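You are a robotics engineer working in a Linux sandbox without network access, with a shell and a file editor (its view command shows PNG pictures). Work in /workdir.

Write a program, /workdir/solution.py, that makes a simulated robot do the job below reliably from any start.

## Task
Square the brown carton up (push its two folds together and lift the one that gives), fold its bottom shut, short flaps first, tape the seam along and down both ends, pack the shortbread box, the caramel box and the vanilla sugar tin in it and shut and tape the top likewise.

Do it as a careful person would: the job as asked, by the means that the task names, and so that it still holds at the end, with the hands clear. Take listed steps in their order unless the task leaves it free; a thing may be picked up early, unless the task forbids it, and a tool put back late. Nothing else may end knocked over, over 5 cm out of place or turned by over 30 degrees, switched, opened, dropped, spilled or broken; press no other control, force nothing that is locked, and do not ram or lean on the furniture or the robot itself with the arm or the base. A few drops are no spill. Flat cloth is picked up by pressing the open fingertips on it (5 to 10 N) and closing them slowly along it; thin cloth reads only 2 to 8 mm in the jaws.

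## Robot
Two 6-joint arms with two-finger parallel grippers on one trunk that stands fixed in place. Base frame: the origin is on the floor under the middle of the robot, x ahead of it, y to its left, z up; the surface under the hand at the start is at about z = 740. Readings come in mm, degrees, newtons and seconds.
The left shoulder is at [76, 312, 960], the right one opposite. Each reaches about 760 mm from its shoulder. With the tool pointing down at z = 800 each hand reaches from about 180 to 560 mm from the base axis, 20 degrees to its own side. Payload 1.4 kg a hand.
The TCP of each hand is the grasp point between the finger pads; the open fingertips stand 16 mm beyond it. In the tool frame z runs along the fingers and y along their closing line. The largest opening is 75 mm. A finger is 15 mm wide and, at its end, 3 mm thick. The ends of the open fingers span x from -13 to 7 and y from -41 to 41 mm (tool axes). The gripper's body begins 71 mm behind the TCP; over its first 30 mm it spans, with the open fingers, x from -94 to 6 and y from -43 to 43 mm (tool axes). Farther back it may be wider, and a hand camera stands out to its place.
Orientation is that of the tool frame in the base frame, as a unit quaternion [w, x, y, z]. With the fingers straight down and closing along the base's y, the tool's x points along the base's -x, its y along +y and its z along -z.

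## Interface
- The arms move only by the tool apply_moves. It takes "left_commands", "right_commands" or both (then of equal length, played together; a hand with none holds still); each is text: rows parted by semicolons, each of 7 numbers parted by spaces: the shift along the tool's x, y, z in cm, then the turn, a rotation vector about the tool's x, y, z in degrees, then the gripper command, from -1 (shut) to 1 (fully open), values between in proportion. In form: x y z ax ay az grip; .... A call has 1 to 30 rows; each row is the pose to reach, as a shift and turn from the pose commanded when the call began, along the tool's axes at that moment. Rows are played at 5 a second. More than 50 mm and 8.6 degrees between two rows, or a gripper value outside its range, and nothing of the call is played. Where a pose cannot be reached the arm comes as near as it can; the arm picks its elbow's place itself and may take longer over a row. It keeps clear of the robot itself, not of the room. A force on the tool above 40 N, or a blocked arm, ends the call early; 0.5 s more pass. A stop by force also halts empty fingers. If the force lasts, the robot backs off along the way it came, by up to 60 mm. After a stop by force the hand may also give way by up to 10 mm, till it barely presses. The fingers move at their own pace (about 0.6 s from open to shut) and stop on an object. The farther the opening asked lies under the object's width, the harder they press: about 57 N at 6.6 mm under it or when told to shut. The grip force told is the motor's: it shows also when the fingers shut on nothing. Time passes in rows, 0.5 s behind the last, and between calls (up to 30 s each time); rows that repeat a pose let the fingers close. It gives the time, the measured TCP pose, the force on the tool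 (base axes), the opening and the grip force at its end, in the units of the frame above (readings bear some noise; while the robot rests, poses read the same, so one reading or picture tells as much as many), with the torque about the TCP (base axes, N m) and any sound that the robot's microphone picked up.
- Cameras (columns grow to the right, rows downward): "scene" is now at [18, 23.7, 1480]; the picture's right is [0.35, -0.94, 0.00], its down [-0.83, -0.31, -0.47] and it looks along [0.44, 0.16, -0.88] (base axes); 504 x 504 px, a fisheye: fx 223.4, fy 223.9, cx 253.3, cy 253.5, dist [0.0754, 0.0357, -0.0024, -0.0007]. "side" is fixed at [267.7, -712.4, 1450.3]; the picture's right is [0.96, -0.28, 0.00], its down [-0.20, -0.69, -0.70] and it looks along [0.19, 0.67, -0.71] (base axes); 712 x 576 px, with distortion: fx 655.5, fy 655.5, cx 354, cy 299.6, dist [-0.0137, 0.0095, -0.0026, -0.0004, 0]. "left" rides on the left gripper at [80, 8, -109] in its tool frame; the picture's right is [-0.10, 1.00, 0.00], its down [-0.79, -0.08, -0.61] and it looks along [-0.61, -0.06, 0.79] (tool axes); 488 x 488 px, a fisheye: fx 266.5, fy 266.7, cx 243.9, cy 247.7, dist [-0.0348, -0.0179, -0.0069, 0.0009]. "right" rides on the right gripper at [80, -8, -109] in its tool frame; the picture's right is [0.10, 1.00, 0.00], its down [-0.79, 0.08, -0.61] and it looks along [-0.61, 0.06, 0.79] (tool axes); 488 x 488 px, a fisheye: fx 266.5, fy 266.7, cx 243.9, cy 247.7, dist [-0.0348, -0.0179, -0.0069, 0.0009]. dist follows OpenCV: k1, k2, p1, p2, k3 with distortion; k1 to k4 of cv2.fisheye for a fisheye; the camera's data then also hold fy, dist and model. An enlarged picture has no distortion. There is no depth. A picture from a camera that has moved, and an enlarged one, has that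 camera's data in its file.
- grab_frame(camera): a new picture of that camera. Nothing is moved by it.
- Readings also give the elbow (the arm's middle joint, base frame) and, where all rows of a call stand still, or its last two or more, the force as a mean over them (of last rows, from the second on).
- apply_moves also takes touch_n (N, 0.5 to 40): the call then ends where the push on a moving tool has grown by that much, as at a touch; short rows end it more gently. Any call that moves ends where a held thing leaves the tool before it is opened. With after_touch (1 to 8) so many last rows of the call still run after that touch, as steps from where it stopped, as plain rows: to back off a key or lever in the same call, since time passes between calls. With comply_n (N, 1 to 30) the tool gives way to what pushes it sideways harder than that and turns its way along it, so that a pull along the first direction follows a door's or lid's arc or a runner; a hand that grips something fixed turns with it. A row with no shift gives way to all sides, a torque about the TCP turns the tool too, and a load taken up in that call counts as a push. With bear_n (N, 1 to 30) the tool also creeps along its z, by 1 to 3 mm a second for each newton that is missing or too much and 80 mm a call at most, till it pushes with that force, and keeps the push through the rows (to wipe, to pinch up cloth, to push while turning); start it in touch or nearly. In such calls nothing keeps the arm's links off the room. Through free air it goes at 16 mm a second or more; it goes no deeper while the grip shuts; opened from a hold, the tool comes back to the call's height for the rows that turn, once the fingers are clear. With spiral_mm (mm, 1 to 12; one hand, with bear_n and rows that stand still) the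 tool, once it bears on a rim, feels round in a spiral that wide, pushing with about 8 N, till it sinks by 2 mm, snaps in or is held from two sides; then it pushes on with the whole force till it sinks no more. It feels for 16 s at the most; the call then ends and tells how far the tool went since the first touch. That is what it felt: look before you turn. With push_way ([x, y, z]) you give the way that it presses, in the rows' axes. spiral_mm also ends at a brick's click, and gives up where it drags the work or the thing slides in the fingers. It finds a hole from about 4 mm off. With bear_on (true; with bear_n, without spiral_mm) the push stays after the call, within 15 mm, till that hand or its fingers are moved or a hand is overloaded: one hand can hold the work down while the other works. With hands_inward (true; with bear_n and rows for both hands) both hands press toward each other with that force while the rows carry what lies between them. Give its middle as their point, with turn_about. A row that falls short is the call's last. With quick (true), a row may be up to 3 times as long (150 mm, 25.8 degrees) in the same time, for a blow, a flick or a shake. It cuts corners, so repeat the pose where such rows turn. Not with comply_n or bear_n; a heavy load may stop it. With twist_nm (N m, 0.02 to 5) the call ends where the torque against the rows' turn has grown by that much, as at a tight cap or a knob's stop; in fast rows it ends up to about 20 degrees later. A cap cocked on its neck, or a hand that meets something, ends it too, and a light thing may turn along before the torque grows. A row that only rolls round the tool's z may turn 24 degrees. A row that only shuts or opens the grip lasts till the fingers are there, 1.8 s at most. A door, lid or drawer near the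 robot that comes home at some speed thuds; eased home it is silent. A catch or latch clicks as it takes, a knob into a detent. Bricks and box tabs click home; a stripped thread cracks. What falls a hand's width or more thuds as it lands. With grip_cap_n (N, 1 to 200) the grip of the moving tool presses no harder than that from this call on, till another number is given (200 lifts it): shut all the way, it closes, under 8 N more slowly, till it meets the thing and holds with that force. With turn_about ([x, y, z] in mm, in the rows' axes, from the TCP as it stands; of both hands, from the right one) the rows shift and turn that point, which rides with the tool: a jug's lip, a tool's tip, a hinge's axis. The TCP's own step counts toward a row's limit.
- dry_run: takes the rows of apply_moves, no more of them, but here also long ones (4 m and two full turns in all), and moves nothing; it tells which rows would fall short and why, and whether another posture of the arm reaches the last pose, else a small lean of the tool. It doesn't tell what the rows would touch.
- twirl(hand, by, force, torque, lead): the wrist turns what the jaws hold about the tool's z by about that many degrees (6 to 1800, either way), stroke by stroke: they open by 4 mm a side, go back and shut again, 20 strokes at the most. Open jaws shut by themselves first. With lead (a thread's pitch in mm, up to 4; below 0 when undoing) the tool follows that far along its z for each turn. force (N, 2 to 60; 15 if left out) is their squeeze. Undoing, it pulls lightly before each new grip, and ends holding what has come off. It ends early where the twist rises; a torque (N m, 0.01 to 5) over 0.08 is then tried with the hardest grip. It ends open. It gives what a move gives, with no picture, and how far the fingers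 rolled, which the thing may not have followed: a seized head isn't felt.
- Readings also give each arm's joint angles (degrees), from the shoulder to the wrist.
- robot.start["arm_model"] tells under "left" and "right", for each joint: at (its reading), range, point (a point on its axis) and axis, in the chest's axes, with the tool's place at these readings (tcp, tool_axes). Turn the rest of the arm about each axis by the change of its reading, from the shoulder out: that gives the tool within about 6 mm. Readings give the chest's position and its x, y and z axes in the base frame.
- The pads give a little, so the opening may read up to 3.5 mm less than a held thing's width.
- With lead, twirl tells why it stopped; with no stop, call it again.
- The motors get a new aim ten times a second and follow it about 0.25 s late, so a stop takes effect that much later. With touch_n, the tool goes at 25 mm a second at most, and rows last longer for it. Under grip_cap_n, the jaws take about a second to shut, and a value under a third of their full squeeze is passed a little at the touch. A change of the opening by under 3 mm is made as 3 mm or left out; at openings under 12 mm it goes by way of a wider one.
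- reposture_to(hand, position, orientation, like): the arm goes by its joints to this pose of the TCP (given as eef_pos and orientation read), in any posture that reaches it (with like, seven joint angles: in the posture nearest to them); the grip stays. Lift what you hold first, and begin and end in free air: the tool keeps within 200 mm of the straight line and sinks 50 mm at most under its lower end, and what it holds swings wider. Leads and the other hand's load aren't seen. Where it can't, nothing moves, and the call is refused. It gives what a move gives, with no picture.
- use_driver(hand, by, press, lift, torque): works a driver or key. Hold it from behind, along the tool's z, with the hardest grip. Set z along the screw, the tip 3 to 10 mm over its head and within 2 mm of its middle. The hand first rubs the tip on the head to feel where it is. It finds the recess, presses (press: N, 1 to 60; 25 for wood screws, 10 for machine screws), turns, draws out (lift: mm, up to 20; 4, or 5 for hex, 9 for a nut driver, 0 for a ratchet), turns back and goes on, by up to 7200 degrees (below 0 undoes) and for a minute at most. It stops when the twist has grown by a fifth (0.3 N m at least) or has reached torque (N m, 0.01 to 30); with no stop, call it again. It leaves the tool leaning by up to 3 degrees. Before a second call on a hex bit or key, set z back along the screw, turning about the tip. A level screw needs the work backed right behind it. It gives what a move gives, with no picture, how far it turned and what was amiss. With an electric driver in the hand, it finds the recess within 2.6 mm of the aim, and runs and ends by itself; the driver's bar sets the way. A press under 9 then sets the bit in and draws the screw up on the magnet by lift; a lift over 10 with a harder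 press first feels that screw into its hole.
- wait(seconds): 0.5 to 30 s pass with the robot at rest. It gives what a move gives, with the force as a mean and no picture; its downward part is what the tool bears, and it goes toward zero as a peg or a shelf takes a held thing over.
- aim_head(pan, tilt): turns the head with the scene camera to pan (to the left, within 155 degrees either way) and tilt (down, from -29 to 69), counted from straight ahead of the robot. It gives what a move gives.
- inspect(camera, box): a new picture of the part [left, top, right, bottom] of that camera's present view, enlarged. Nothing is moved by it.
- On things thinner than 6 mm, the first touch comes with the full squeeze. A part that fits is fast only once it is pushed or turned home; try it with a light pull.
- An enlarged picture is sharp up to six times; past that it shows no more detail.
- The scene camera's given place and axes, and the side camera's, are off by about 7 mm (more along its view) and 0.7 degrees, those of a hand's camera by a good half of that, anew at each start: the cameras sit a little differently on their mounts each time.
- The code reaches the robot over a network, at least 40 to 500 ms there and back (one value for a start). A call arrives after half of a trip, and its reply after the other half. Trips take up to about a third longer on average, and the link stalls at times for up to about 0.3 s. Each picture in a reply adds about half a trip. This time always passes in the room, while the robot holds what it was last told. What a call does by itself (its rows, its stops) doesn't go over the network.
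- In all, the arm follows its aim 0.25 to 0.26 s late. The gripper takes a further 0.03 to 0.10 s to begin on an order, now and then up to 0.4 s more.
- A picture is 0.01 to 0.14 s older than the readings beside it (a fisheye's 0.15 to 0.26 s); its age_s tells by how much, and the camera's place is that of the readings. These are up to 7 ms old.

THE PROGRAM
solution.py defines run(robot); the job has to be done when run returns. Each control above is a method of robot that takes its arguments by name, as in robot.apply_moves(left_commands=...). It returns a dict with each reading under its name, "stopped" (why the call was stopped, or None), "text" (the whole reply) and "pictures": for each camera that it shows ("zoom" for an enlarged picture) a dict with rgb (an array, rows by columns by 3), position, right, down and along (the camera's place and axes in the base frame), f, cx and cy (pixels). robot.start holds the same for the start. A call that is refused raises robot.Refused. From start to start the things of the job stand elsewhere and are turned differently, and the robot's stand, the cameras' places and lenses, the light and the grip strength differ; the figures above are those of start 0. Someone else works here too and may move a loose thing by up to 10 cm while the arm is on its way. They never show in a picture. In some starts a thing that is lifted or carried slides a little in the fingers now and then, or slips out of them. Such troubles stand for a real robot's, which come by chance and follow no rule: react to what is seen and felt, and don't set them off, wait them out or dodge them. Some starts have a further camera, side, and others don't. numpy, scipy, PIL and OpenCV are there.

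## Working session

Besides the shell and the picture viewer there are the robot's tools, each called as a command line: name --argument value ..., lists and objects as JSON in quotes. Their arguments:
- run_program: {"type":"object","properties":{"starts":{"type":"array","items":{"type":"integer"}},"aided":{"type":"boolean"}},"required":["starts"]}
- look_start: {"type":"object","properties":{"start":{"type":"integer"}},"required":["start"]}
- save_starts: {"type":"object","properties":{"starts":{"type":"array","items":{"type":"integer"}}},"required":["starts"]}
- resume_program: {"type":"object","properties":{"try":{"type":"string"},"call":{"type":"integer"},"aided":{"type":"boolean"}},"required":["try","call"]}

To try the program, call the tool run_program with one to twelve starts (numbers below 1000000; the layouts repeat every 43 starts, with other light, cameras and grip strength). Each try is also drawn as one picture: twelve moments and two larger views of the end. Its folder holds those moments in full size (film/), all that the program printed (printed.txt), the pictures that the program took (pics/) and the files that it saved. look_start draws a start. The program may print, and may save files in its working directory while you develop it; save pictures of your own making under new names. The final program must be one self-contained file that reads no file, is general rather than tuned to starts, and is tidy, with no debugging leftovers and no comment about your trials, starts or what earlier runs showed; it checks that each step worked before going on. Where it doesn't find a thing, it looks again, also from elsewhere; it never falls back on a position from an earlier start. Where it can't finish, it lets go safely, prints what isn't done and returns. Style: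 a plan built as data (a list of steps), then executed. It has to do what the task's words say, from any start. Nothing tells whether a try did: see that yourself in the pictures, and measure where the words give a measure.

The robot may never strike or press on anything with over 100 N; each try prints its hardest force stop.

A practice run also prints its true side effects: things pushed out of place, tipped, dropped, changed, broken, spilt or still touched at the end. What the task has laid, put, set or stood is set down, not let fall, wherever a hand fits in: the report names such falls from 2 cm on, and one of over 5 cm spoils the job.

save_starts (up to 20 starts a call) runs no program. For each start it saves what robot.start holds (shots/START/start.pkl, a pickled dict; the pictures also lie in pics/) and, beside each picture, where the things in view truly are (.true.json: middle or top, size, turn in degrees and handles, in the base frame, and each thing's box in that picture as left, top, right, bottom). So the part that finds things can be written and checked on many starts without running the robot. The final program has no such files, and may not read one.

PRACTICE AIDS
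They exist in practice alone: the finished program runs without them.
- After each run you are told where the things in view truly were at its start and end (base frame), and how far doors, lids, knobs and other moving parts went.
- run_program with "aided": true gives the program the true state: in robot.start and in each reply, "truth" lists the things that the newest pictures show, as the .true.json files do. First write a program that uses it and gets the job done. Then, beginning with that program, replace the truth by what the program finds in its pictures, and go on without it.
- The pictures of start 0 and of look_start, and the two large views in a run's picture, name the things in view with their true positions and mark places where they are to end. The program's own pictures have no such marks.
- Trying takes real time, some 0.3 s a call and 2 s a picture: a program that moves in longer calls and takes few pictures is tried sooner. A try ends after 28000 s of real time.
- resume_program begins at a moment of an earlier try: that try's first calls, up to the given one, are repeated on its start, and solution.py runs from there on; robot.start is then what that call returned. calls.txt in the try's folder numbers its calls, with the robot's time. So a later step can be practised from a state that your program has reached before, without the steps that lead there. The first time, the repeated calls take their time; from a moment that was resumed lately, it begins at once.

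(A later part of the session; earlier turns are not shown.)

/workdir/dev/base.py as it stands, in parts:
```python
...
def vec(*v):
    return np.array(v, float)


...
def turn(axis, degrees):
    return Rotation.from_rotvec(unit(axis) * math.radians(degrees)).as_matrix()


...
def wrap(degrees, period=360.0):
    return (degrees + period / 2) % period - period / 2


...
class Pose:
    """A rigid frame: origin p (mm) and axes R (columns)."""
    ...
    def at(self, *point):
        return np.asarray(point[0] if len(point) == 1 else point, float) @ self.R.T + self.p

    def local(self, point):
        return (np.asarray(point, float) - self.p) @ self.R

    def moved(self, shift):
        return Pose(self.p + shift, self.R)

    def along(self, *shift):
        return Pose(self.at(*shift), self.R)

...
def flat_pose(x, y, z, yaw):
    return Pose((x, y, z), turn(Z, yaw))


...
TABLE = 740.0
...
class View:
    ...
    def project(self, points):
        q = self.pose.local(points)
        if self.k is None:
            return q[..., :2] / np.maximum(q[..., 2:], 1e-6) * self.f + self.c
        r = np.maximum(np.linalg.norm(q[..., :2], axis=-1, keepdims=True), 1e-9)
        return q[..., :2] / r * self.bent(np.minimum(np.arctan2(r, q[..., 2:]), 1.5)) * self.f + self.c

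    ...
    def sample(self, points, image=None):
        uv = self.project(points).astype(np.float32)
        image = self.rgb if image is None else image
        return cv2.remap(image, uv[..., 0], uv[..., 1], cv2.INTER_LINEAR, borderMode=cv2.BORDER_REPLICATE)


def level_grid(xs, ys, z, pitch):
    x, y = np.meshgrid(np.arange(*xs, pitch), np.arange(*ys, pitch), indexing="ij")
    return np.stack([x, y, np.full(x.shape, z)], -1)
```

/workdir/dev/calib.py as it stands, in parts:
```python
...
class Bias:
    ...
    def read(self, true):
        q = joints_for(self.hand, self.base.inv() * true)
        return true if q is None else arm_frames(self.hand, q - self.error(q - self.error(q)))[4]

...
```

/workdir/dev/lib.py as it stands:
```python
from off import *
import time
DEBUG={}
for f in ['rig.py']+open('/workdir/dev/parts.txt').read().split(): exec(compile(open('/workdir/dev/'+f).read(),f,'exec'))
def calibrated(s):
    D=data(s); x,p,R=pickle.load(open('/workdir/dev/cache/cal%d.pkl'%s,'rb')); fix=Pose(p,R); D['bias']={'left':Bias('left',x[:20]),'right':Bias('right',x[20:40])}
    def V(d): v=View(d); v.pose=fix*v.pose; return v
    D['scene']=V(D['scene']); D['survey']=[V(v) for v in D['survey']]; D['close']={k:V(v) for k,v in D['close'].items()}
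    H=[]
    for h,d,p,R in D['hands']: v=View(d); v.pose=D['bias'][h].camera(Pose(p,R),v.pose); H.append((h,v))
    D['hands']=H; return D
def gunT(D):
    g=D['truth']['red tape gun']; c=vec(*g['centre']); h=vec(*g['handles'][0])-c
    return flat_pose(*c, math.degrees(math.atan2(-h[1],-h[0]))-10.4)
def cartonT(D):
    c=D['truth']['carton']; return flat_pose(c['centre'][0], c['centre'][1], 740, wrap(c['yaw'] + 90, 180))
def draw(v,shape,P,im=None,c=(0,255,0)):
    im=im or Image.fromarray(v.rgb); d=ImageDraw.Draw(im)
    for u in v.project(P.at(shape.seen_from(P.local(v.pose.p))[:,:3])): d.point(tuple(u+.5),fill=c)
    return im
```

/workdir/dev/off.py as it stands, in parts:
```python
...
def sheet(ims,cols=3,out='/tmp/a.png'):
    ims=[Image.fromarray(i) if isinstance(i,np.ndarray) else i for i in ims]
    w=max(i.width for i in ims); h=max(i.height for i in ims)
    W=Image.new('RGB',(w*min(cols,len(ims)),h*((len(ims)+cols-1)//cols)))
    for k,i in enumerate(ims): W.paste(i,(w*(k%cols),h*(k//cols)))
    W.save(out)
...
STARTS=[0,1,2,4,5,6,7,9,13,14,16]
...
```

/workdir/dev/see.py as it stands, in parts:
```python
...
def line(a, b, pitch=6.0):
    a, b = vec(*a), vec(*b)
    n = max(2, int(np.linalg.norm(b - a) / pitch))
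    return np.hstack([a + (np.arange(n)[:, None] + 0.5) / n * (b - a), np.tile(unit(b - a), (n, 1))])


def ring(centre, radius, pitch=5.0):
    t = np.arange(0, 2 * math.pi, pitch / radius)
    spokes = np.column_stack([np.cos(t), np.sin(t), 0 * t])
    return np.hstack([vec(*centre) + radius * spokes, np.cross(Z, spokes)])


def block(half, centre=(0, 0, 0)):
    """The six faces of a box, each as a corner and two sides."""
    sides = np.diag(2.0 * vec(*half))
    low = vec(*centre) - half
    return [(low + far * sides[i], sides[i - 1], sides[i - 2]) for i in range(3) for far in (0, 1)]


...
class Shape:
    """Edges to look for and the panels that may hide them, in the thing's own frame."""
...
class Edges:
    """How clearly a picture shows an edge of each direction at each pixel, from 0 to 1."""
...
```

View /workdir/start0/pics/000_side.png

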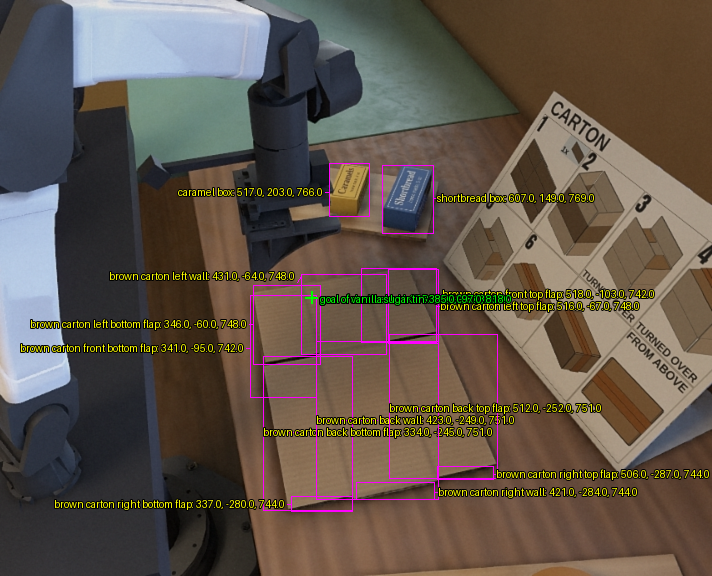

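```bash
cd /workdir/dev; grep -l "az" t*.py; ls -t t*.py | head -20; cat $(grep -l "az" t*.py | head -2); cat t10.py t11.py t12.py | head -70; cat sheet.py pr.sh
```

```text
t11.py
tcal.py
t.py
things.py
t13.py
t12.py
t11.py
t10.py
t9.py
t8.py
t7.py
t6.py
t5.py
t4.py
t3.py
t2.py
t1.py
from base import *
from t3 import grip,gun
from t8 import carried,other
import itertools,pickle
from multiprocessing import Pool
def sep(A,B):
    return (np.linalg.norm(A[0][:,None,:,None]-B[0][None,:,None],axis=-1)-A[1][:,None]-B[1][None]).min((2,3)).min(1)
def hold1(S,s,pitch,yaw,cam):
    R=S.R@turn(Z,yaw)@turn(Y,90-pitch)@aim(-Z,X*cam); return Pose(S.at(s,0,6)-R@vec(0,0,16),R)
def ev(r):
    (hand,beta,flip,x,y,h),m,gs=r; o=other(hand); G=grip(beta,-48,flip); balls=np.vstack([hand_balls(22),carried(G)]); res=[]
    for top in (916,844):
        S=flat_pose(x,y,top,h); box=[(S.moved(-100*Z),vec(111,77,90))]
        def best(path,cands):
            q=[joints_for(hand,gun(S,*p)*G) for p in path]
            if any(k is None for k in q): return (-99,None)
            B=arm_balls(hand,np.array(q),balls)
            c=[(k,P,margin(o,P)) for k,P in cands]; c=[k for k in c if k[2]>8]
            if not c: return (-99,None)
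            A=arm_balls(o,np.array([joints_for(o,k[1]) for k in c]),hand_balls(24))
            d=np.minimum(sep(A,B),clearance((A[0][:,6:],A[1][6:]),box)+40); i=d.argmax(); return d[i],c[i][0]
        a=best([(-135,-55,gs[0]),(-122,11,max(gs[1],95)),(-70,16,95)],[(k,hold1(S,*k)) for k in itertools.product((30,85),(35,50,65,80,100,120),(-45,-25,0,25,45),(1,-1))])
        c=[]
        for s,t,lean,az,ro in itertools.product((-85,0),(-50,50),(15,40,60),range(0,360,45),range(0,360,60)):
            R=S.R@turn(Z,az)@turn(Y,lean)@turn(Z,ro)@DOWN; c.append(((s,t,lean,az,ro),Pose(S.at(s,t,6)-R@vec(0,0,16),R)))
        b=best([(115,16,35),(122,-55,35),(122,-55,57)],c)
        res+=[a,b]
    return r[0],m,res
if __name__=='__main__':
    R=[r for r in pickle.load(open('/tmp/R.pkl','rb')) if r[1]>12]
    O=Pool().map(ev,R,5); O.sort(key=lambda o:-min(k[0] for k in o[2])); pickle.dump(O,open('/tmp/O.pkl','wb'))
    for hand in HANDS:
      for a,m,res in [o for o in O if o[0][0]==hand][:14]: print(a,round(m),[(round(d),k) for d,k in res])
from base import *
from t3 import grip,gun
from t8 import carried,other
import itertools,pickle
from multiprocessing import Pool
P1=[(-122,-55,(102,115,130)),(-122,11,(90,105,120)),(-60,16,(60,80,100)),(30,16,(30,50,70)),(115,16,(25,40)),(122,-55,(25,40)),(122,-55,(57,))]
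def ev(a):
    hand,beta,flip,x,y,h=a; G=grip(beta,-48 if flip else -80,flip); balls=np.vstack([hand_balls(22),carried(G)]); out=[]
    for top in (916,844):
        S=flat_pose(x,y,top,h)
        for s,z,gs in P1:
            m,g=max((margin(hand,gun(S,s,z,g)*G),g) for g in gs)
            if m<4: return None
            c,r=arm_balls(hand,joints_for(hand,gun(S,s,z,g)*G),balls)
            tr=(np.linalg.norm(c[...,:2],axis=-1)-45-r).min(); lb=(np.linalg.norm(c[...,:2]-arm_base(other(hand))[:2],axis=-1)-60-r).min()
            if min(tr,lb)<15: return None
            out.append((m,g))
    return a,min(o[0] for o in out),[o[1] for o in out]
if __name__=='__main__':
    A=list(itertools.product(HANDS,(-30,-15,0,15,30,45),(True,False),(330,380,430,480),range(-240,201,55),range(0,360,15)))
    R=[r for r in Pool().map(ev,A,200) if r]; pickle.dump(R,open('/tmp/R.pkl','wb')); print(len(A),len(R))
    for hand in HANDS:
      for flip in (True,False):
        for h in range(0,360,15):
            k=sorted([r for r in R if r[0][0]==hand and r[0][5]==h and r[0][2]==flip],key=lambda r:-r[1])
            if k: print(hand,flip,h,len(k),[(round(r[1]),r[0][1],r[0][3],r[0][4]) for r in k[:5]])
from base import *
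from t3 import grip,gun
from t8 import carried,other
import itertools,pickle
from multiprocessing import Pool
def sep(A,B):
    return (np.linalg.norm(A[0][:,None,:,None]-B[0][None,:,None],axis=-1)-A[1][:,None]-B[1][None]).min((2,3)).min(1)
def hold1(S,s,pitch,yaw,cam):
    R=S.R@turn(Z,yaw)@turn(Y,90-pitch)@aim(-Z,X*cam); return Pose(S.at(s,0,6)-R@vec(0,0,16),R)
def ev(r):
    (hand,beta,flip,x,y,h),m,gs=r; o=other(hand); G=grip(beta,-48,flip); balls=np.vstack([hand_balls(22),carried(G)]); res=[]
    for top in (916,844):
        S=flat_pose(x,y,top,h); box=[(S.moved(-100*Z),vec(111,77,90))]
        def best(path,cands):
            q=[joints_for(hand,gun(S,*p)*G) for p in path]
            if any(k is None for k in q): return (-99,None)
            B=arm_balls(hand,np.array(q),balls)
            c=[(k,P,margin(o,P)) for k,P in cands]; c=[k for k in c if k[2]>8]
            if not c: return (-99,None)
            A=arm_balls(o,np.array([joints_for(o,k[1]) for k in c]),hand_balls(24))
            d=np.minimum(sep(A,B),clearance((A[0][:,6:],A[1][6:]),box)+40); i=d.argmax(); return d[i],c[i][0]
        a=best([(-135,-55,gs[0]),(-122,11,max(gs[1],95)),(-70,16,95)],[(k,hold1(S,*k)) for k in itertools.product((30,85),(35,50,65,80,100,120),(-45,-25,0,25,45),(1,-1))])
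        c=[]
        for s,t,lean,az,ro in itertools.product((-85,0),(-50,50),(15,40,60),range(0,360,45),range(0,360,60)):
            R=S.R@turn(Z,az)@turn(Y,lean)@turn(Z,ro)@DOWN; c.append(((s,t,lean,az,ro),Pose(S.at(s,t,6)-R@vec(0,0,16),R)))
        b=best([(115,16,35),(122,-55,35),(122,-55,57)],c)
        res+=[a,b]
    return r[0],m,res
if __name__=='__main__':
    R=[r for r in pickle.load(open('/tmp/R.pkl','rb')) if r[1]>12]
    O=Pool().map(ev,R,5); O.sort(key=lambda o:-min(k[0] for k in o[2])); pickle.dump(O,open('/tmp/O.pkl','wb'))
    for hand in HANDS:
      for a,m,res in [o for o in O if o[0][0]==hand][:14]: print(a,round(m),[(round(d),k) for d,k in res])
from lay import *
import itertools
G=('shortbread box','caramel box','vanilla sugar tin')
for s in range(20):
    T=truths(s); o='%2d'%s
    for n in G:
        if n not in T: o+=' | --'; continue
        t=T[n]; c=vec(*t['centre']); L=t['size'][0]; d=c[:2]-arm_base('left')[:2]
        ok={}
        for rho in (0,10,20,30):
          for tau,sg,off,rs in itertools.product(range(-50,41,10),(0,180),(0,1),(1,-1)):
#!/usr/bin/env python3
"""sheet.py [run|last] [first] [count] [cols] [width] : contact sheet of a run's pictures -> /tmp/a.png ; prints printed.txt with -p"""
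import sys,glob,os
from PIL import Image, ImageDraw
a=sys.argv[1:]
run=sorted(glob.glob('/workdir/runs/*'),key=lambda p:int(os.path.basename(p).split('_')[0]))[-1] if not a or a[0]=='last' else glob.glob('/workdir/runs/%03d_*'%int(a[0]))[0]
files=[f for f in sorted(glob.glob(run+'/pics/*.png')) if not os.path.basename(f).startswith('000_')]
files=[f for f in files if not os.environ.get('Z') or 'zoom' in f]
sel=a[1] if len(a)>1 else ':'
if ':' in sel:
    lo,hi=sel.split(':'); files=files[int(lo) if lo else None:int(hi) if hi else None]
else:
    files=[f for n in sel.split(',') for f in files if int(os.path.basename(f).split('_')[0])==int(n)]
cols=int(a[2]) if len(a)>2 else 3
w=int(a[3]) if len(a)>3 else 520
ims=[Image.open(f).convert('RGB') for f in files]
h=max(int(w*i.height/i.width) for i in ims)
W=Image.new('RGB',(w*min(cols,len(ims)),h*((len(ims)+cols-1)//cols)))
for k,(f,i) in enumerate(zip(files,ims)):
    i=i.resize((w,int(w*i.height/i.width)),Image.LANCZOS); ImageDraw.Draw(i).text((3,3),os.path.basename(f),fill=(255,255,0))
    W.paste(i,(w*(k%cols),h*(k//cols)))
W.save('/tmp/a.png'); print(run,len(ims),W.size)
#!/bin/bash
d=$(ls -d /workdir/runs/* | sort -t/ -k4 -n | tail -1)
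[ -n "$1" ] && d=$(ls -d /workdir/runs/$(printf %03d $1)_*)
echo $d; cat $d/printed.txt
```

```bash
cd /workdir/dev; cat > t.py <<'E'
from lib import *
ims=[]
for s in STARTS[:9]:
    D=calibrated(s); v=D['scene']
    ims.append(Image.fromarray(v.rgb).crop((60,40,440,400)).resize((500,474),Image.LANCZOS))
sheet(ims,3)
print([k for k in D['truth'] if 'flap' not in k and 'wall' not in k])
E
python3 t.py
```

```text
['carton', 'shortbread box', 'inside', 'caramel box', 'vanilla sugar tin', 'red tape gun', 'tape board']
```

View /tmp/a.png

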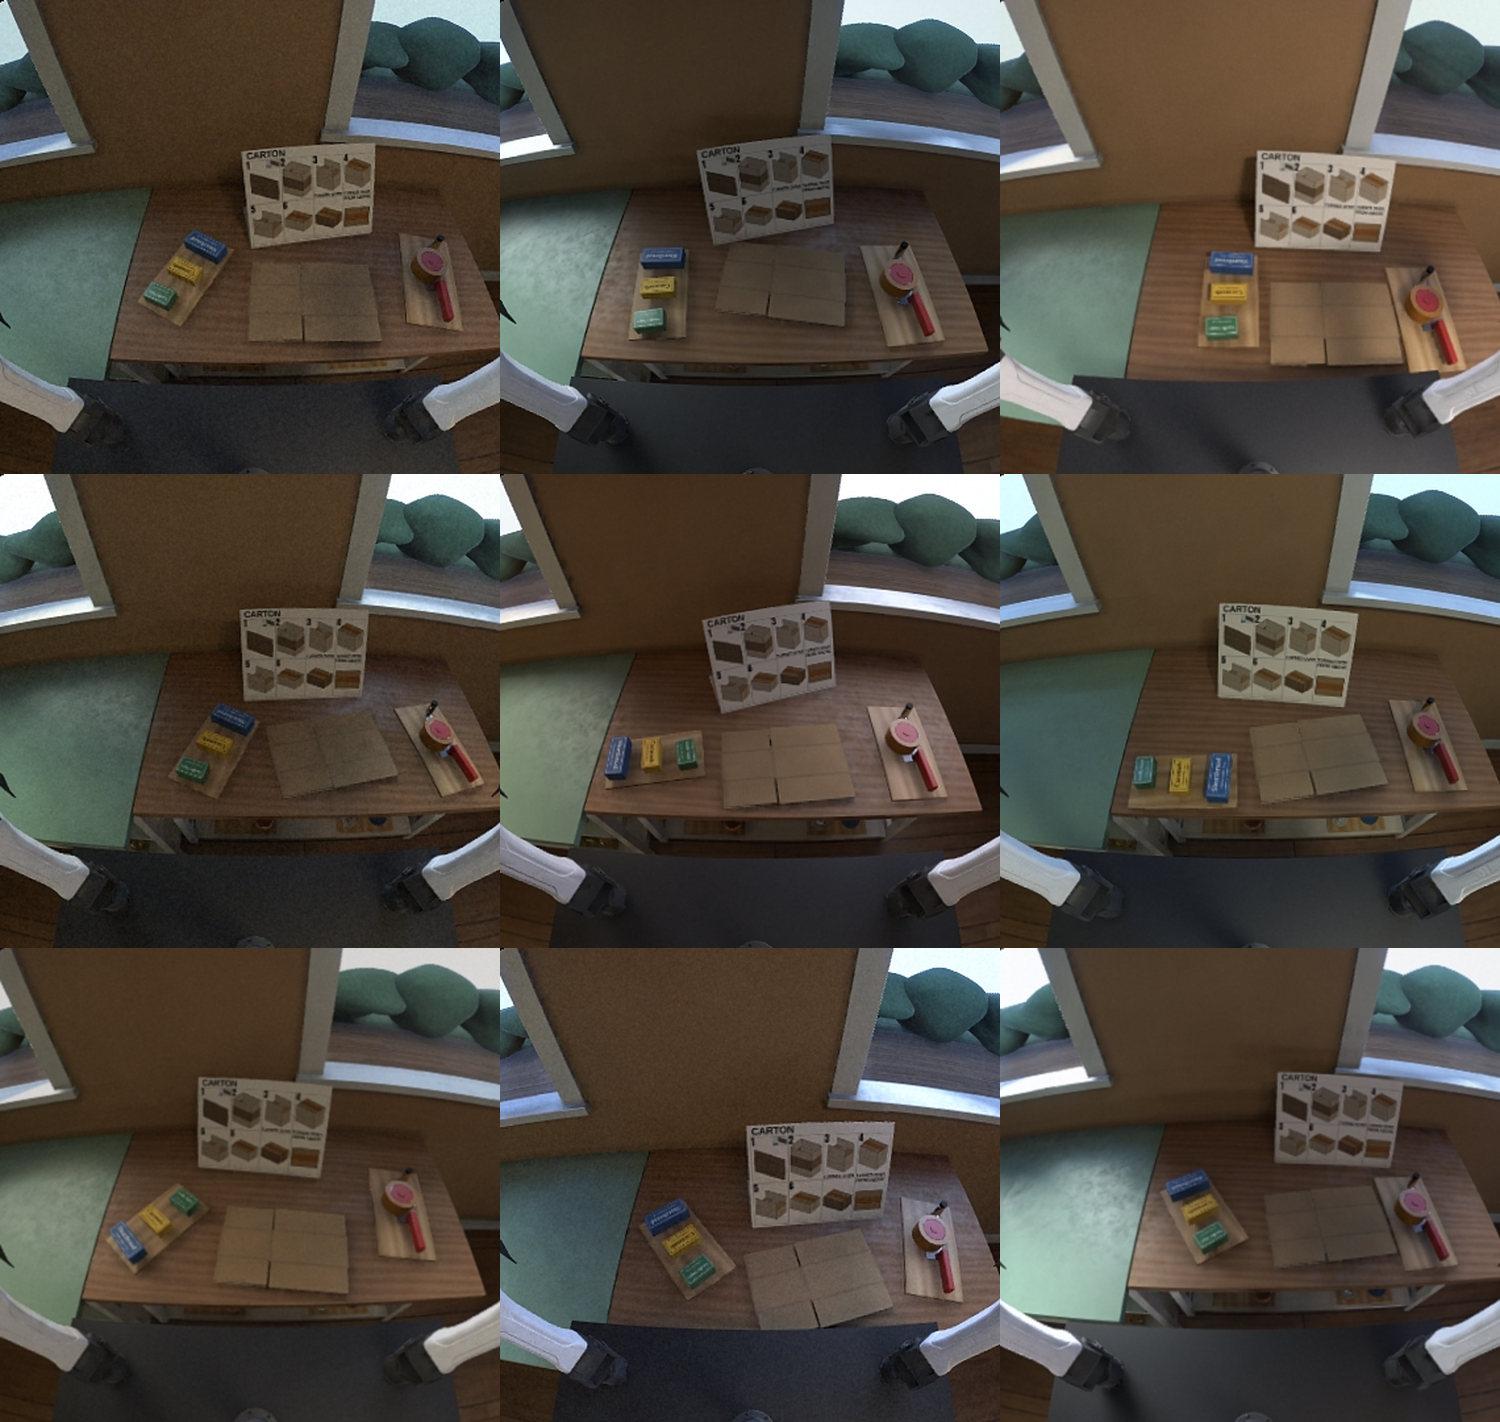

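```bash
cd /workdir/dev; cat > t.py <<'E'
from lib import *
C={0:[(242,150),(374,143),(375,237),(251,248)],1:[(696,149),(832,134),(833,224),(711,244)],2:[(1257,151),(1395,154),(1381,251),(1255,247)],6:[(1218,603),(1362,608),(1346,707),(1218,697)],13:[(1277,1072),(1404,1079),(1390,1167),(1273,1162)]}
for s,c in C.items():
    k=STARTS.index(s); D=calibrated(s); v=D['scene']; uv=(np.array(c)-(500*(k%3),474*(k//3))+.5)/1.316+(60,40)-.5
    def corners(x):
        P=flat_pose(x[0],x[1],742,x[2]); u=vec(math.sin(x[5]),0,math.cos(x[5]))*x[4]; return P.at(np.array([u+Y*x[3]/2,u-Y*x[3]/2,-Y*x[3]/2,Y*x[3]/2]))
    r=optimize.least_squares(lambda x:(v.project(corners(x))-uv).ravel(),[650,-150,0,420,297,.3]); print(s,r.x[:5],math.degrees(r.x[5]),np.abs(r.fun).max(), D['truth']['tape board']['centre'],D['truth']['tape board']['size'])
E
python3 t.py
```

```text
0 [ 645.7 -207.4    7.4  432.7  310.6] 38.849114796531296 0.7286712693532138 [497.0, -571.0, 744.0] [190.0, 350.0, 9.0]
1 [684.8 -58.1  12.4 422.9 302.1] 28.384609781546192 0.4683390748606939 [459.0, -441.0, 744.0] [190.0, 350.0, 9.0]
2 [ 606.6 -215.1   -1.1  420.9  306.7] 31.58512249106774 1.5569656257671909 [355.0, -514.0, 744.0] [190.0, 350.0, 9.0]
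6 [684.7 -93.4  -4.6 425.5 308.3] 27.41132820181647 1.5352913722149992 [528.0, -558.0, 744.0] [190.0, 350.0, 9.0]
13 [ 749.4 -282.7   -0.7  426.2  304.5] 28.013078614779275 0.9274145414759971 [514.0, -519.0, 744.0] [190.0, 350.0, 9.0]
```

```bash
cd /workdir/dev; cat > t.py <<'E'
from lib import *
def hsv(v,P): 
    c=cv2.cvtColor(v.sample(P.reshape(1,-1,3)).astype(np.float32)/255,cv2.COLOR_RGB2HSV)[0]; return np.median(c,0)
for s in STARTS:
    D=calibrated(s); v=D['scene']; T=D['truth']; o='%2d'%s
    g=lambda a,b:level_grid((-a,a),(-b,b),0,3).reshape(-1,3)
    for n in GOODS:
        t=T[n]; P=flat_pose(*t['centre'],t['yaw']).moved(Z*t['size'][2]/2); h=hsv(v,P.at(g(t['size'][0]/2-4,t['size'][1]/2-4))); o+=' | %3.0f %.2f %.2f'%tuple(h)
    G=gunT(D)
    for P,a,b in ((G.along(-85,-17,12),50,5),(G.along(*GUN_HUB),20,20),(cartonT(D).along(0,-75,10),100,100),(G.along(0,-75,-29),120,8),(Pose((480,T['carton']['centre'][1]-75,740)).along(T['carton']['centre'][0]-480+150,0,0),10,100)): o+=' | %3.0f %.2f %.2f'%tuple(hsv(v,P.at(g(a,b))))
    print(o)
E
python3 t.py
```

```text
 0 | 215 0.43 0.33 |  42 0.65 0.49 | 149 0.26 0.38 | 355 0.57 0.39 | 340 0.46 0.37 |  32 0.37 0.33 |  27 0.28 0.44 |  25 0.47 0.27
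 1 | 217 0.39 0.40 |  45 0.51 0.53 | 155 0.20 0.53 | 357 0.60 0.44 | 341 0.47 0.41 |  32 0.29 0.27 |  32 0.23 0.45 |  23 0.35 0.18
 2 | 218 0.37 0.47 |  41 0.68 0.67 | 130 0.27 0.45 |   7 0.63 0.67 | 354 0.61 0.52 |  29 0.40 0.44 |  29 0.40 0.60 |  24 0.47 0.33
 4 | 218 0.42 0.25 |  41 0.72 0.39 | 131 0.29 0.26 |   2 0.62 0.51 | 350 0.49 0.51 |  33 0.34 0.29 |  21 0.42 0.53 |  29 0.36 0.29
 5 | 223 0.28 0.42 |  39 0.62 0.55 | 139 0.27 0.31 | 354 0.41 0.62 | 343 0.33 0.66 |  28 0.35 0.41 |  22 0.21 0.65 |  21 0.33 0.36
 6 | 215 0.49 0.44 |  45 0.64 0.53 | 183 0.33 0.39 | 180 0.48 0.39 | 342 0.47 0.41 |  36 0.32 0.36 |  31 0.26 0.41 |  31 0.45 0.32
 7 | 216 0.27 0.44 |  41 0.65 0.56 | 117 0.28 0.31 |   2 0.59 0.50 | 350 0.46 0.47 |  31 0.44 0.38 |  30 0.35 0.47 |  26 0.49 0.30
 9 | 221 0.47 0.33 |  41 0.65 0.45 | 160 0.32 0.30 | 347 0.42 0.56 | 313 0.27 0.59 |  25 0.22 0.39 |  27 0.09 0.58 |  22 0.24 0.36
13 | 220 0.45 0.38 |  41 0.58 0.49 | 151 0.30 0.36 | 349 0.48 0.42 | 328 0.37 0.44 |  27 0.25 0.27 |  20 0.17 0.45 |  22 0.32 0.25
14 | 216 0.39 0.46 |  44 0.60 0.62 | 145 0.29 0.45 | 355 0.52 0.72 | 340 0.40 0.67 |  33 0.31 0.55 |  30 0.20 0.74 |  22 0.32 0.46
16 | 218 0.40 0.49 |  42 0.66 0.70 | 135 0.27 0.46 | 354 0.54 0.48 | 338 0.45 0.55 |  29 0.38 0.52 |  24 0.25 0.58 |  25 0.46 0.47
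```

```bash
cd /workdir/dev; cat > things.py <<'E'


# ---------------------------------------------------------------- the things

BOARD_TOP = TABLE + 9.0
GOODS = {"shortbread box": (vec(130, 55, 40), (220, 25, 0.2)),
         "caramel box": (vec(100, 50, 35), (46, 10, 0.48)),
         "vanilla sugar tin": (vec(85, 55, 38), (148, 45, 0.15))}
RED = (342, 28, 0.36)
GOODS_BOARD, GUN_BOARD = vec(165, 300, 9), vec(350, 190, 9)
LEAFLET_WIDTH, LEAFLET_HEIGHT = 424.0, 305.0
FLAT_CARTON = Shape(wire=np.vstack(
    [line((x, a, 10), (x, b, 10)) for x in (-126, 126) for a, b in ((-185, 35), (39, 186))]
    + [line((-126, y, 5), (126, y, 5)) for y in (-185, 186)]
    + [line((x, y, 10), (x + 75, y, 10), 4) for x in (-126, 51) for y in (35, 39)]))
GUN_HUB, GUN_ROLLER = vec(43, 8, 24), vec(143, -52, 0)
GUN = Shape(wire=np.vstack([ring(GUN_HUB, 37.5), ring(GUN_HUB, 54), ring(GUN_ROLLER + 27 * Z, 11, 2),
                            line((-145, -29, 12), (-20, -29, 12)), line((-145, -5, -12), (-20, -5, -12))]))


def coloured(rgb, colour):
    """Which pixels have a colour, given as its hue, the hue's tolerance and the least saturation."""
    hue, saturation, value = cv2.split(cv2.cvtColor(rgb.astype(np.float32) / 255, cv2.COLOR_RGB2HSV))
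    return (np.abs(wrap(hue - colour[0])) < colour[1]) & (saturation > colour[2]) & (value > 0.12)


def spot(view, colour, z):
    """The place at a height where a patch of a colour stands out most."""
    points = level_grid((200, 750), (-780, 520), z, 3.0)
    mask = coloured(view.sample(points), colour).astype(np.float32)
    contrast = cv2.GaussianBlur(mask, (0, 0), 6) - 1.5 * cv2.GaussianBlur(mask, (0, 0), 25)
    return points[np.unravel_index(contrast.argmax(), mask.shape)]


def table_edge(view):
    """How near to the robot the table's top is seen to reach."""
    points = level_grid((160, 370), (-350, 150), TABLE, 2.0)
    shade = np.log(view.sample(points).astype(np.float32) + 10)
    rise = np.median(shade[..., 0] + 2 * (shade[..., 0] - shade[..., 2]), axis=1)
    rise = ndimage.gaussian_filter1d(rise, 2, order=1)
    return points[np.nonzero(rise > 0.6 * rise.max())[0].max(), 0, 0]


def find_leaflet(edges):
    def sheet(lean):
        return Shape([(vec(0, -LEAFLET_WIDTH / 2, 0), LEAFLET_WIDTH * Y, turn(Y, lean) @ Z * LEAFLET_HEIGHT)])

    return max((fit(edges, sheet(lean), flat_pose(650, -150, TABLE + 2, 0), 200, 25, 12) + (lean,)
                for lean in range(24, 42, 3)), key=lambda result: result[0])
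E
cat > t.py <<'E'
from lib import *
from multiprocessing import Pool
def one(s):
    D=calibrated(s); v=D['scene']; T=D['truth']; o='%2d edge %.0f'%(s,table_edge(v)); E=Edges(v); t=time.time()
    sc,L,lean=find_leaflet(E); o+=' leaf %.2f %s %.0f %d t%.1f'%(sc,L.p[:2].round(),L.yaw,lean,time.time()-t)
    EG=Edges(D['close']['goods'])
    for n,(size,col) in GOODS.items():
        p=spot(v,col,BOARD_TOP+size[2]-8); t=T[n]
        sc,P=fit(EG,Shape(block(size/2)),flat_pose(*p[:2],BOARD_TOP+size[2]/2,0),30,90,5)
        o+=' | %.0f %.2f %s %.0f'%(np.linalg.norm(p[:2]-t['centre'][:2]),sc,(P.p-t['centre'])[:2],wrap(P.yaw-t['yaw'],180))
        if n[0]=='c': B=P
    sc,P=fit(EG,Shape(block(GOODS_BOARD/2)[-1:]),flat_pose(*B.p[:2],TABLE+4.5,B.yaw),25,10,5); o+=' board %.2f %s %.0f'%(sc,B.local(P.p)[:2].round(),P.yaw-B.yaw)
    p=spot(v,RED,800); G=gunT(D); EG=Edges(D['close']['gun']); sc,P=fit(EG,GUN,flat_pose(*p[:2],778,0),110,40,7); o+=' gun %s %.2f %s %.1f'%(G.local(p)[:2].round(),sc,G.local(P.p)[:2],P.yaw-G.yaw)
    sc,Q=fit(EG,Shape(block(GUN_BOARD/2)[-1:]),flat_pose(*P.p[:2],TABLE+4.5,P.yaw),25,12,5); o+=' b %.2f %s'%(sc,(Q.p-T['tape board']['centre'])[:2])
    C=cartonT(D).along(0,-75,0); sc,P=fit(Edges(D['survey'][0]),FLAT_CARTON,flat_pose(410,-150,740,-5),140,35,8); o+=' flat %.2f %s %.1f'%(sc,C.local(P.p)[:2],P.yaw-C.yaw)
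    return o
if __name__=='__main__':
    for o in Pool(2).imap(one,STARTS): print(o)
E
OMP_NUM_THREADS=1 python3 t.py
```

```text
 0 edge 230 leaf 0.79 [ 654. -200.] 9 30 t3.1 | 24 0.73 [-1.4  1.1] -1 | 8 0.67 [-1.6  0.8] -0 | 6 0.48 [-1.1  3.1] 1 board 0.63 [-2. -0.] 0 gun [43.  8.] 0.66 [-2.4 -2. ] 0.4 b 0.79 [ 0.1 -2. ] flat 0.55 [ 0.7 -1.4] -0.7
 1 edge 230 leaf 0.84 [683. -62.] 14 30 t3.3 | 27 0.85 [-1.2 -1.4] 0 | 22 0.82 [-1.1 -1.2] 0 | 9 0.51 [ 1.5 -2.1] -0 board 0.76 [-1.  3.] -0 gun [42.  8.] 0.74 [-5.6 -0.4] 0.6 b 0.85 [ 0.4 -0.8] flat 0.60 [ 2.6 -2.9] 0.4
 2 edge 198 leaf 0.84 [ 602. -208.] -3 33 t3.0 | 25 0.83 [-3.1 -0.7] 1 | 3 0.79 [-1.4 -0.5] -1 | 1 0.60 [-1.4 -0.8] -1 board 0.66 [-0.  1.] 0 gun [41. 14.] 0.83 [-7.4  7.1] 1.1 b 0.54 [-4.9  6.6] flat 0.71 [-2.  -0.1] 0.0
 4 edge 198 leaf 0.76 [ 726. -169.] 4 30 t3.2 | 30 0.68 [ 0.4 -0.6] -1 | 5 0.59 [ 0.9 -0.7] -0 | 2 0.41 [2.6 2.8] -1 board 0.59 [-1. -9.] 0 gun [42.  5.] 0.69 [-5.  -0.2] 0.8 b 0.76 [ 0.5 -0.1] flat 0.57 [ 1.5 -3.1] -0.7
 5 edge 292 leaf 0.80 [717. -82.] 19 30 t3.1 | 41 0.86 [-0.3 -0.2] 0 | 5 0.76 [-1.2  0. ] -1 | 1 0.69 [-2.5 -0.8] 0 board 0.74 [-0. -1.] 0 gun [-84.   5.] 0.74 [-8.5  2.4] 0.4 b 0.75 [-2.9  2.8] flat 0.60 [ 0.7 -1.4] -0.2
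 6 edge 196 leaf 0.89 [683. -88.] -6 33 t3.2 | 30 0.84 [-3.1 -1.2] 0 | 18 0.72 [-3.6 -1.7] 0 | 10 0.55 [-0.4 -3. ] -0 board 0.75 [-1.  1.] -0 gun [35. 12.] 0.82 [-12.8   6.1] 0.4 b 0.67 [-8.   6.2] flat 0.69 [-4.5  0.1] 0.8
 7 edge 248 leaf 0.85 [709.  -3.] -7 30 t3.0 | 48 0.88 [0.6 0.1] -0 | 4 0.77 [0.9 0.8] -0 | 4 0.60 [-1.5  0. ] -1 board 0.74 [-2.  0.] 0 gun [40.  8.] 0.81 [-3.1 -0.1] 0.6 b 0.89 [0.2 0.9] flat 0.67 [ 2.6 -1.1] -0.5
 9 edge 194 leaf 0.75 [ 512. -202.] 5 30 t3.1 | 19 0.73 [-0.9 -1.8] -0 | 2 0.67 [-0.4 -0.5] 0 | 2 0.49 [-29.   8.] -5 board 0.69 [0. 0.] 0 gun [-119.    5.] 0.69 [-8.7  2.2] -0.1 b 0.63 [-3.7  2.9] flat 0.50 [ 0.9 -1.2] -0.0
13 edge 294 leaf 0.84 [ 745. -281.] -3 33 t3.0 | 22 0.88 [-1.5  0.8] 1 | 1 0.84 [-0.9  0.7] -1 | 2 0.64 [-0.6  1.3] -0 board 0.75 [-0. -1.] 0 gun [-110.    6.] 0.76 [-3.6  1.8] 0.8 b 0.86 [-0.9  2.6] flat 0.72 [ 1.9 -1. ] -0.3
14 edge 196 leaf 0.84 [629. -77.] 2 33 t3.2 | 17 0.83 [-2.1 -1.4] -0 | 3 0.77 [-1.6 -1.1] -0 | 4 0.63 [-1.5 -0.6] -0 board 0.69 [0. 0.] 0 gun [36. 11.] 0.75 [-7.7  2.3] 0.6 b 0.74 [-2.9  2. ] flat 0.62 [-1.8 -1. ] 0.9
16 edge 294 leaf 0.87 [ 721. -199.] -1 33 t3.1 | 31 0.81 [-2.  -2.5] -0 | 4 0.74 [-1.5 -1. ] -1 | 2 0.56 [-2.  -0.4] -0 board 0.74 [-0. -0.] 0 gun [40. 11.] 0.81 [-7.   1.2] 1.0 b 0.85 [-2.5  1.4] flat 0.70 [-1.4 -1.2] 0.9
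```

```bash
cd /workdir/dev; cat > t.py <<'E'
from lib import *
ims=[]
for s in STARTS:
    D=calibrated(s); v=D['scene']
    points = level_grid((160, 400), (-500, 300), TABLE, 2.0)
    im=v.sample(points); ims.append(Image.fromarray(im[::-1,::-1]))
    sh=np.log(im.astype(np.float32)+10); print(s,(np.median(sh[...,0]-sh[...,2],1)[5::5]*100).round().astype(int),(np.median(sh[...,0],1)[5::5]*10).round().astype(int))
sheet(ims,3)
E
python3 t.py
```

```text
0 [-8 -9 25 46 42 28 30 45 54 47 46 48 49 47 44 44 45 45 45 45 45 46 45] [38 38 39 39 37 41 41 41 44 46 46 46 46 46 46 46 46 46 46 46 46 45 46]
1 [-14 -14   6  33  23  14  33  29  47  39  40  41  41  38  39  39  37  37  38  36  36  34  33] [37 37 37 36 35 40 40 40 42 45 45 45 45 45 45 44 44 44 44 44 44 44 45]
2 [-5 -5 19 43 45 49 48 48 50 50 51 51 51 50 48 48 49 50 49 49 49 50 51] [41 41 43 45 44 45 47 48 48 48 49 49 49 49 48 48 48 49 49 48 49 48 49]
4 [-5 -5 10 54 56 55 50 26 29 28 27 27 40 61 48 48 48 49 49 49 48 46 47] [37 37 38 39 39 38 35 41 42 42 42 41 42 42 45 45 45 44 44 44 44 44 44]
5 [ -9 -10  16  57  55  55  52  29  35  35  33  33  52  46  40  37  34  39  38  39  39  39  39] [39 39 38 38 38 37 35 41 41 41 41 41 41 45 46 47 46 46 47 47 47 48 47]
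6 [-17 -16  19  45  43  42  36  21  22  19  17  18  48  48  47  44  43  40  39  39  38  37  36] [39 39 39 41 40 41 38 43 43 43 43 43 43 46 45 46 46 46 46 46 46 46 46]
7 [-2  0 14 45 37 33 49 41 62 55 56 57 55 51 50 51 51 51 51 51 52 52 51] [39 39 39 37 40 42 42 42 44 47 47 46 47 47 46 47 47 47 47 47 46 46 47]
9 [-26 -25   4  23  23  23  24  23  24  25  27  26  27  26  26  25  24  23  22  23  23  23  24] [39 39 41 44 44 45 46 46 46 47 47 47 47 47 47 47 47 47 47 47 47 47 46]
13 [-9 -9  6 41 41 40 34 12 12 11 10 10 28 44 34 34 33 34 34 34 33 32 32] [38 38 39 39 39 39 37 42 42 42 42 41 42 43 45 45 45 44 45 44 44 44 44]
14 [-19 -18  14  35  33  34  37  36  36  36  35  34  35  35  35  34  35  35  35  35  35  35  35] [41 41 44 45 47 47 47 49 48 49 49 50 50 50 50 50 50 50 50 50 50 50 50]
16 [-10 -10  11  51  51  50  46  22  24  24  21  20  40  56  49  49  48  48  49  48  50  42  44] [42 42 42 43 43 44 43 45 46 46 46 46 46 48 50 50 50 50 49 49 49 50 49]
```

View /tmp/a.png

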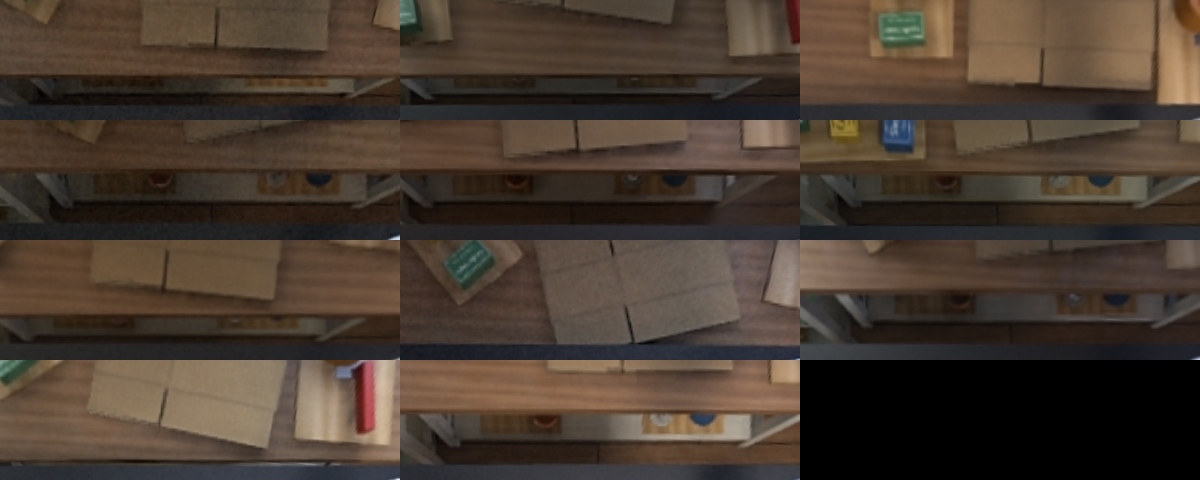

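```bash
cd /workdir/dev; python3 - <<'E'
s=open('things.py').read()
a=s.index('def spot'); b=s.index('def find_leaflet')
s=s[:a]+'''def spot(view, colour, z):
    """The middle, taken at a height, of the patch of a colour that stands out most."""
    points = level_grid((200, 750), (-780, 520), z, 3.0)
    mask = coloured(view.sample(points), colour).astype(np.float32)
    patches = cv2.GaussianBlur(mask, (0, 0), 3)
    peak = (cv2.GaussianBlur(mask, (0, 0), 6) - 1.5 * cv2.GaussianBlur(mask, (0, 0), 25)).argmax()
    labels = ndimage.label(patches >= min(0.35, patches.flat[peak]))[0]
    return points[labels == labels.flat[peak]].mean(0)


def table_edge(view):
    """How near to the robot the table's top is seen to reach."""
    points = level_grid((160, 350), (-500, 300), TABLE, 2.0)
    shade = ndimage.gaussian_filter(np.log(view.sample(points)[..., 0] + 10.0), (1, 6))
    rise = np.percentile(shade[6:] - shade[:-6], 30, axis=1)
    return points[np.nonzero(rise > min(0.12, 0.6 * rise.max()))[0].max(), 0, 0] + 2.0


'''+s[b:]
open('things.py','w').write(s)
E
cat > t.py <<'E'
from lib import *
for s in STARTS:
    D=calibrated(s); v=D['scene']; T=D['truth']; o='%2d edge %.0f'%(s,table_edge(v))
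    for n,(size,col) in GOODS.items():
        p=spot(v,col,BOARD_TOP+size[2]*.7); o+=' %s'%((p-T[n]['centre'])[:2].round())
    print(o,gunT(D).local(spot(v,RED,795))[:2].round())
E
python3 t.py
```

```text
 0 edge 252 [-1.  2.] [0. 1.] [1. 2.] [46.  4.]
 1 edge 254 [-2. -2.] [-5. -7.] [-1. -4.] [43.  3.]
 2 edge 190 [-3.  2.] [1. 3.] [2. 2.] [43. 11.]
 4 edge 302 [ 4. -0.] [ 2. -1.] [5. 3.] [42.  2.]
 5 edge 302 [-1. -3.] [0. 0.] [3. 2.] [-96.   1.]
 6 edge 296 [-1.  2.] [-4. -0.] [-1. -1.] [37.  9.]
 7 edge 254 [-2. -2.] [3. 1.] [0. 2.] [44.  3.]
 9 edge 192 [-1. -1.] [1. 1.] [1. 0.] [-101.    1.]
13 edge 300 [-1.  1.] [2. 1.] [2. 3.] [-94.   1.]
14 edge 202 [-4. -1.] [ 0. -2.] [-1.  1.] [39.  7.]
16 edge 300 [-8.  0.] [-0. -0.] [-0. -0.] [43.  6.]
```

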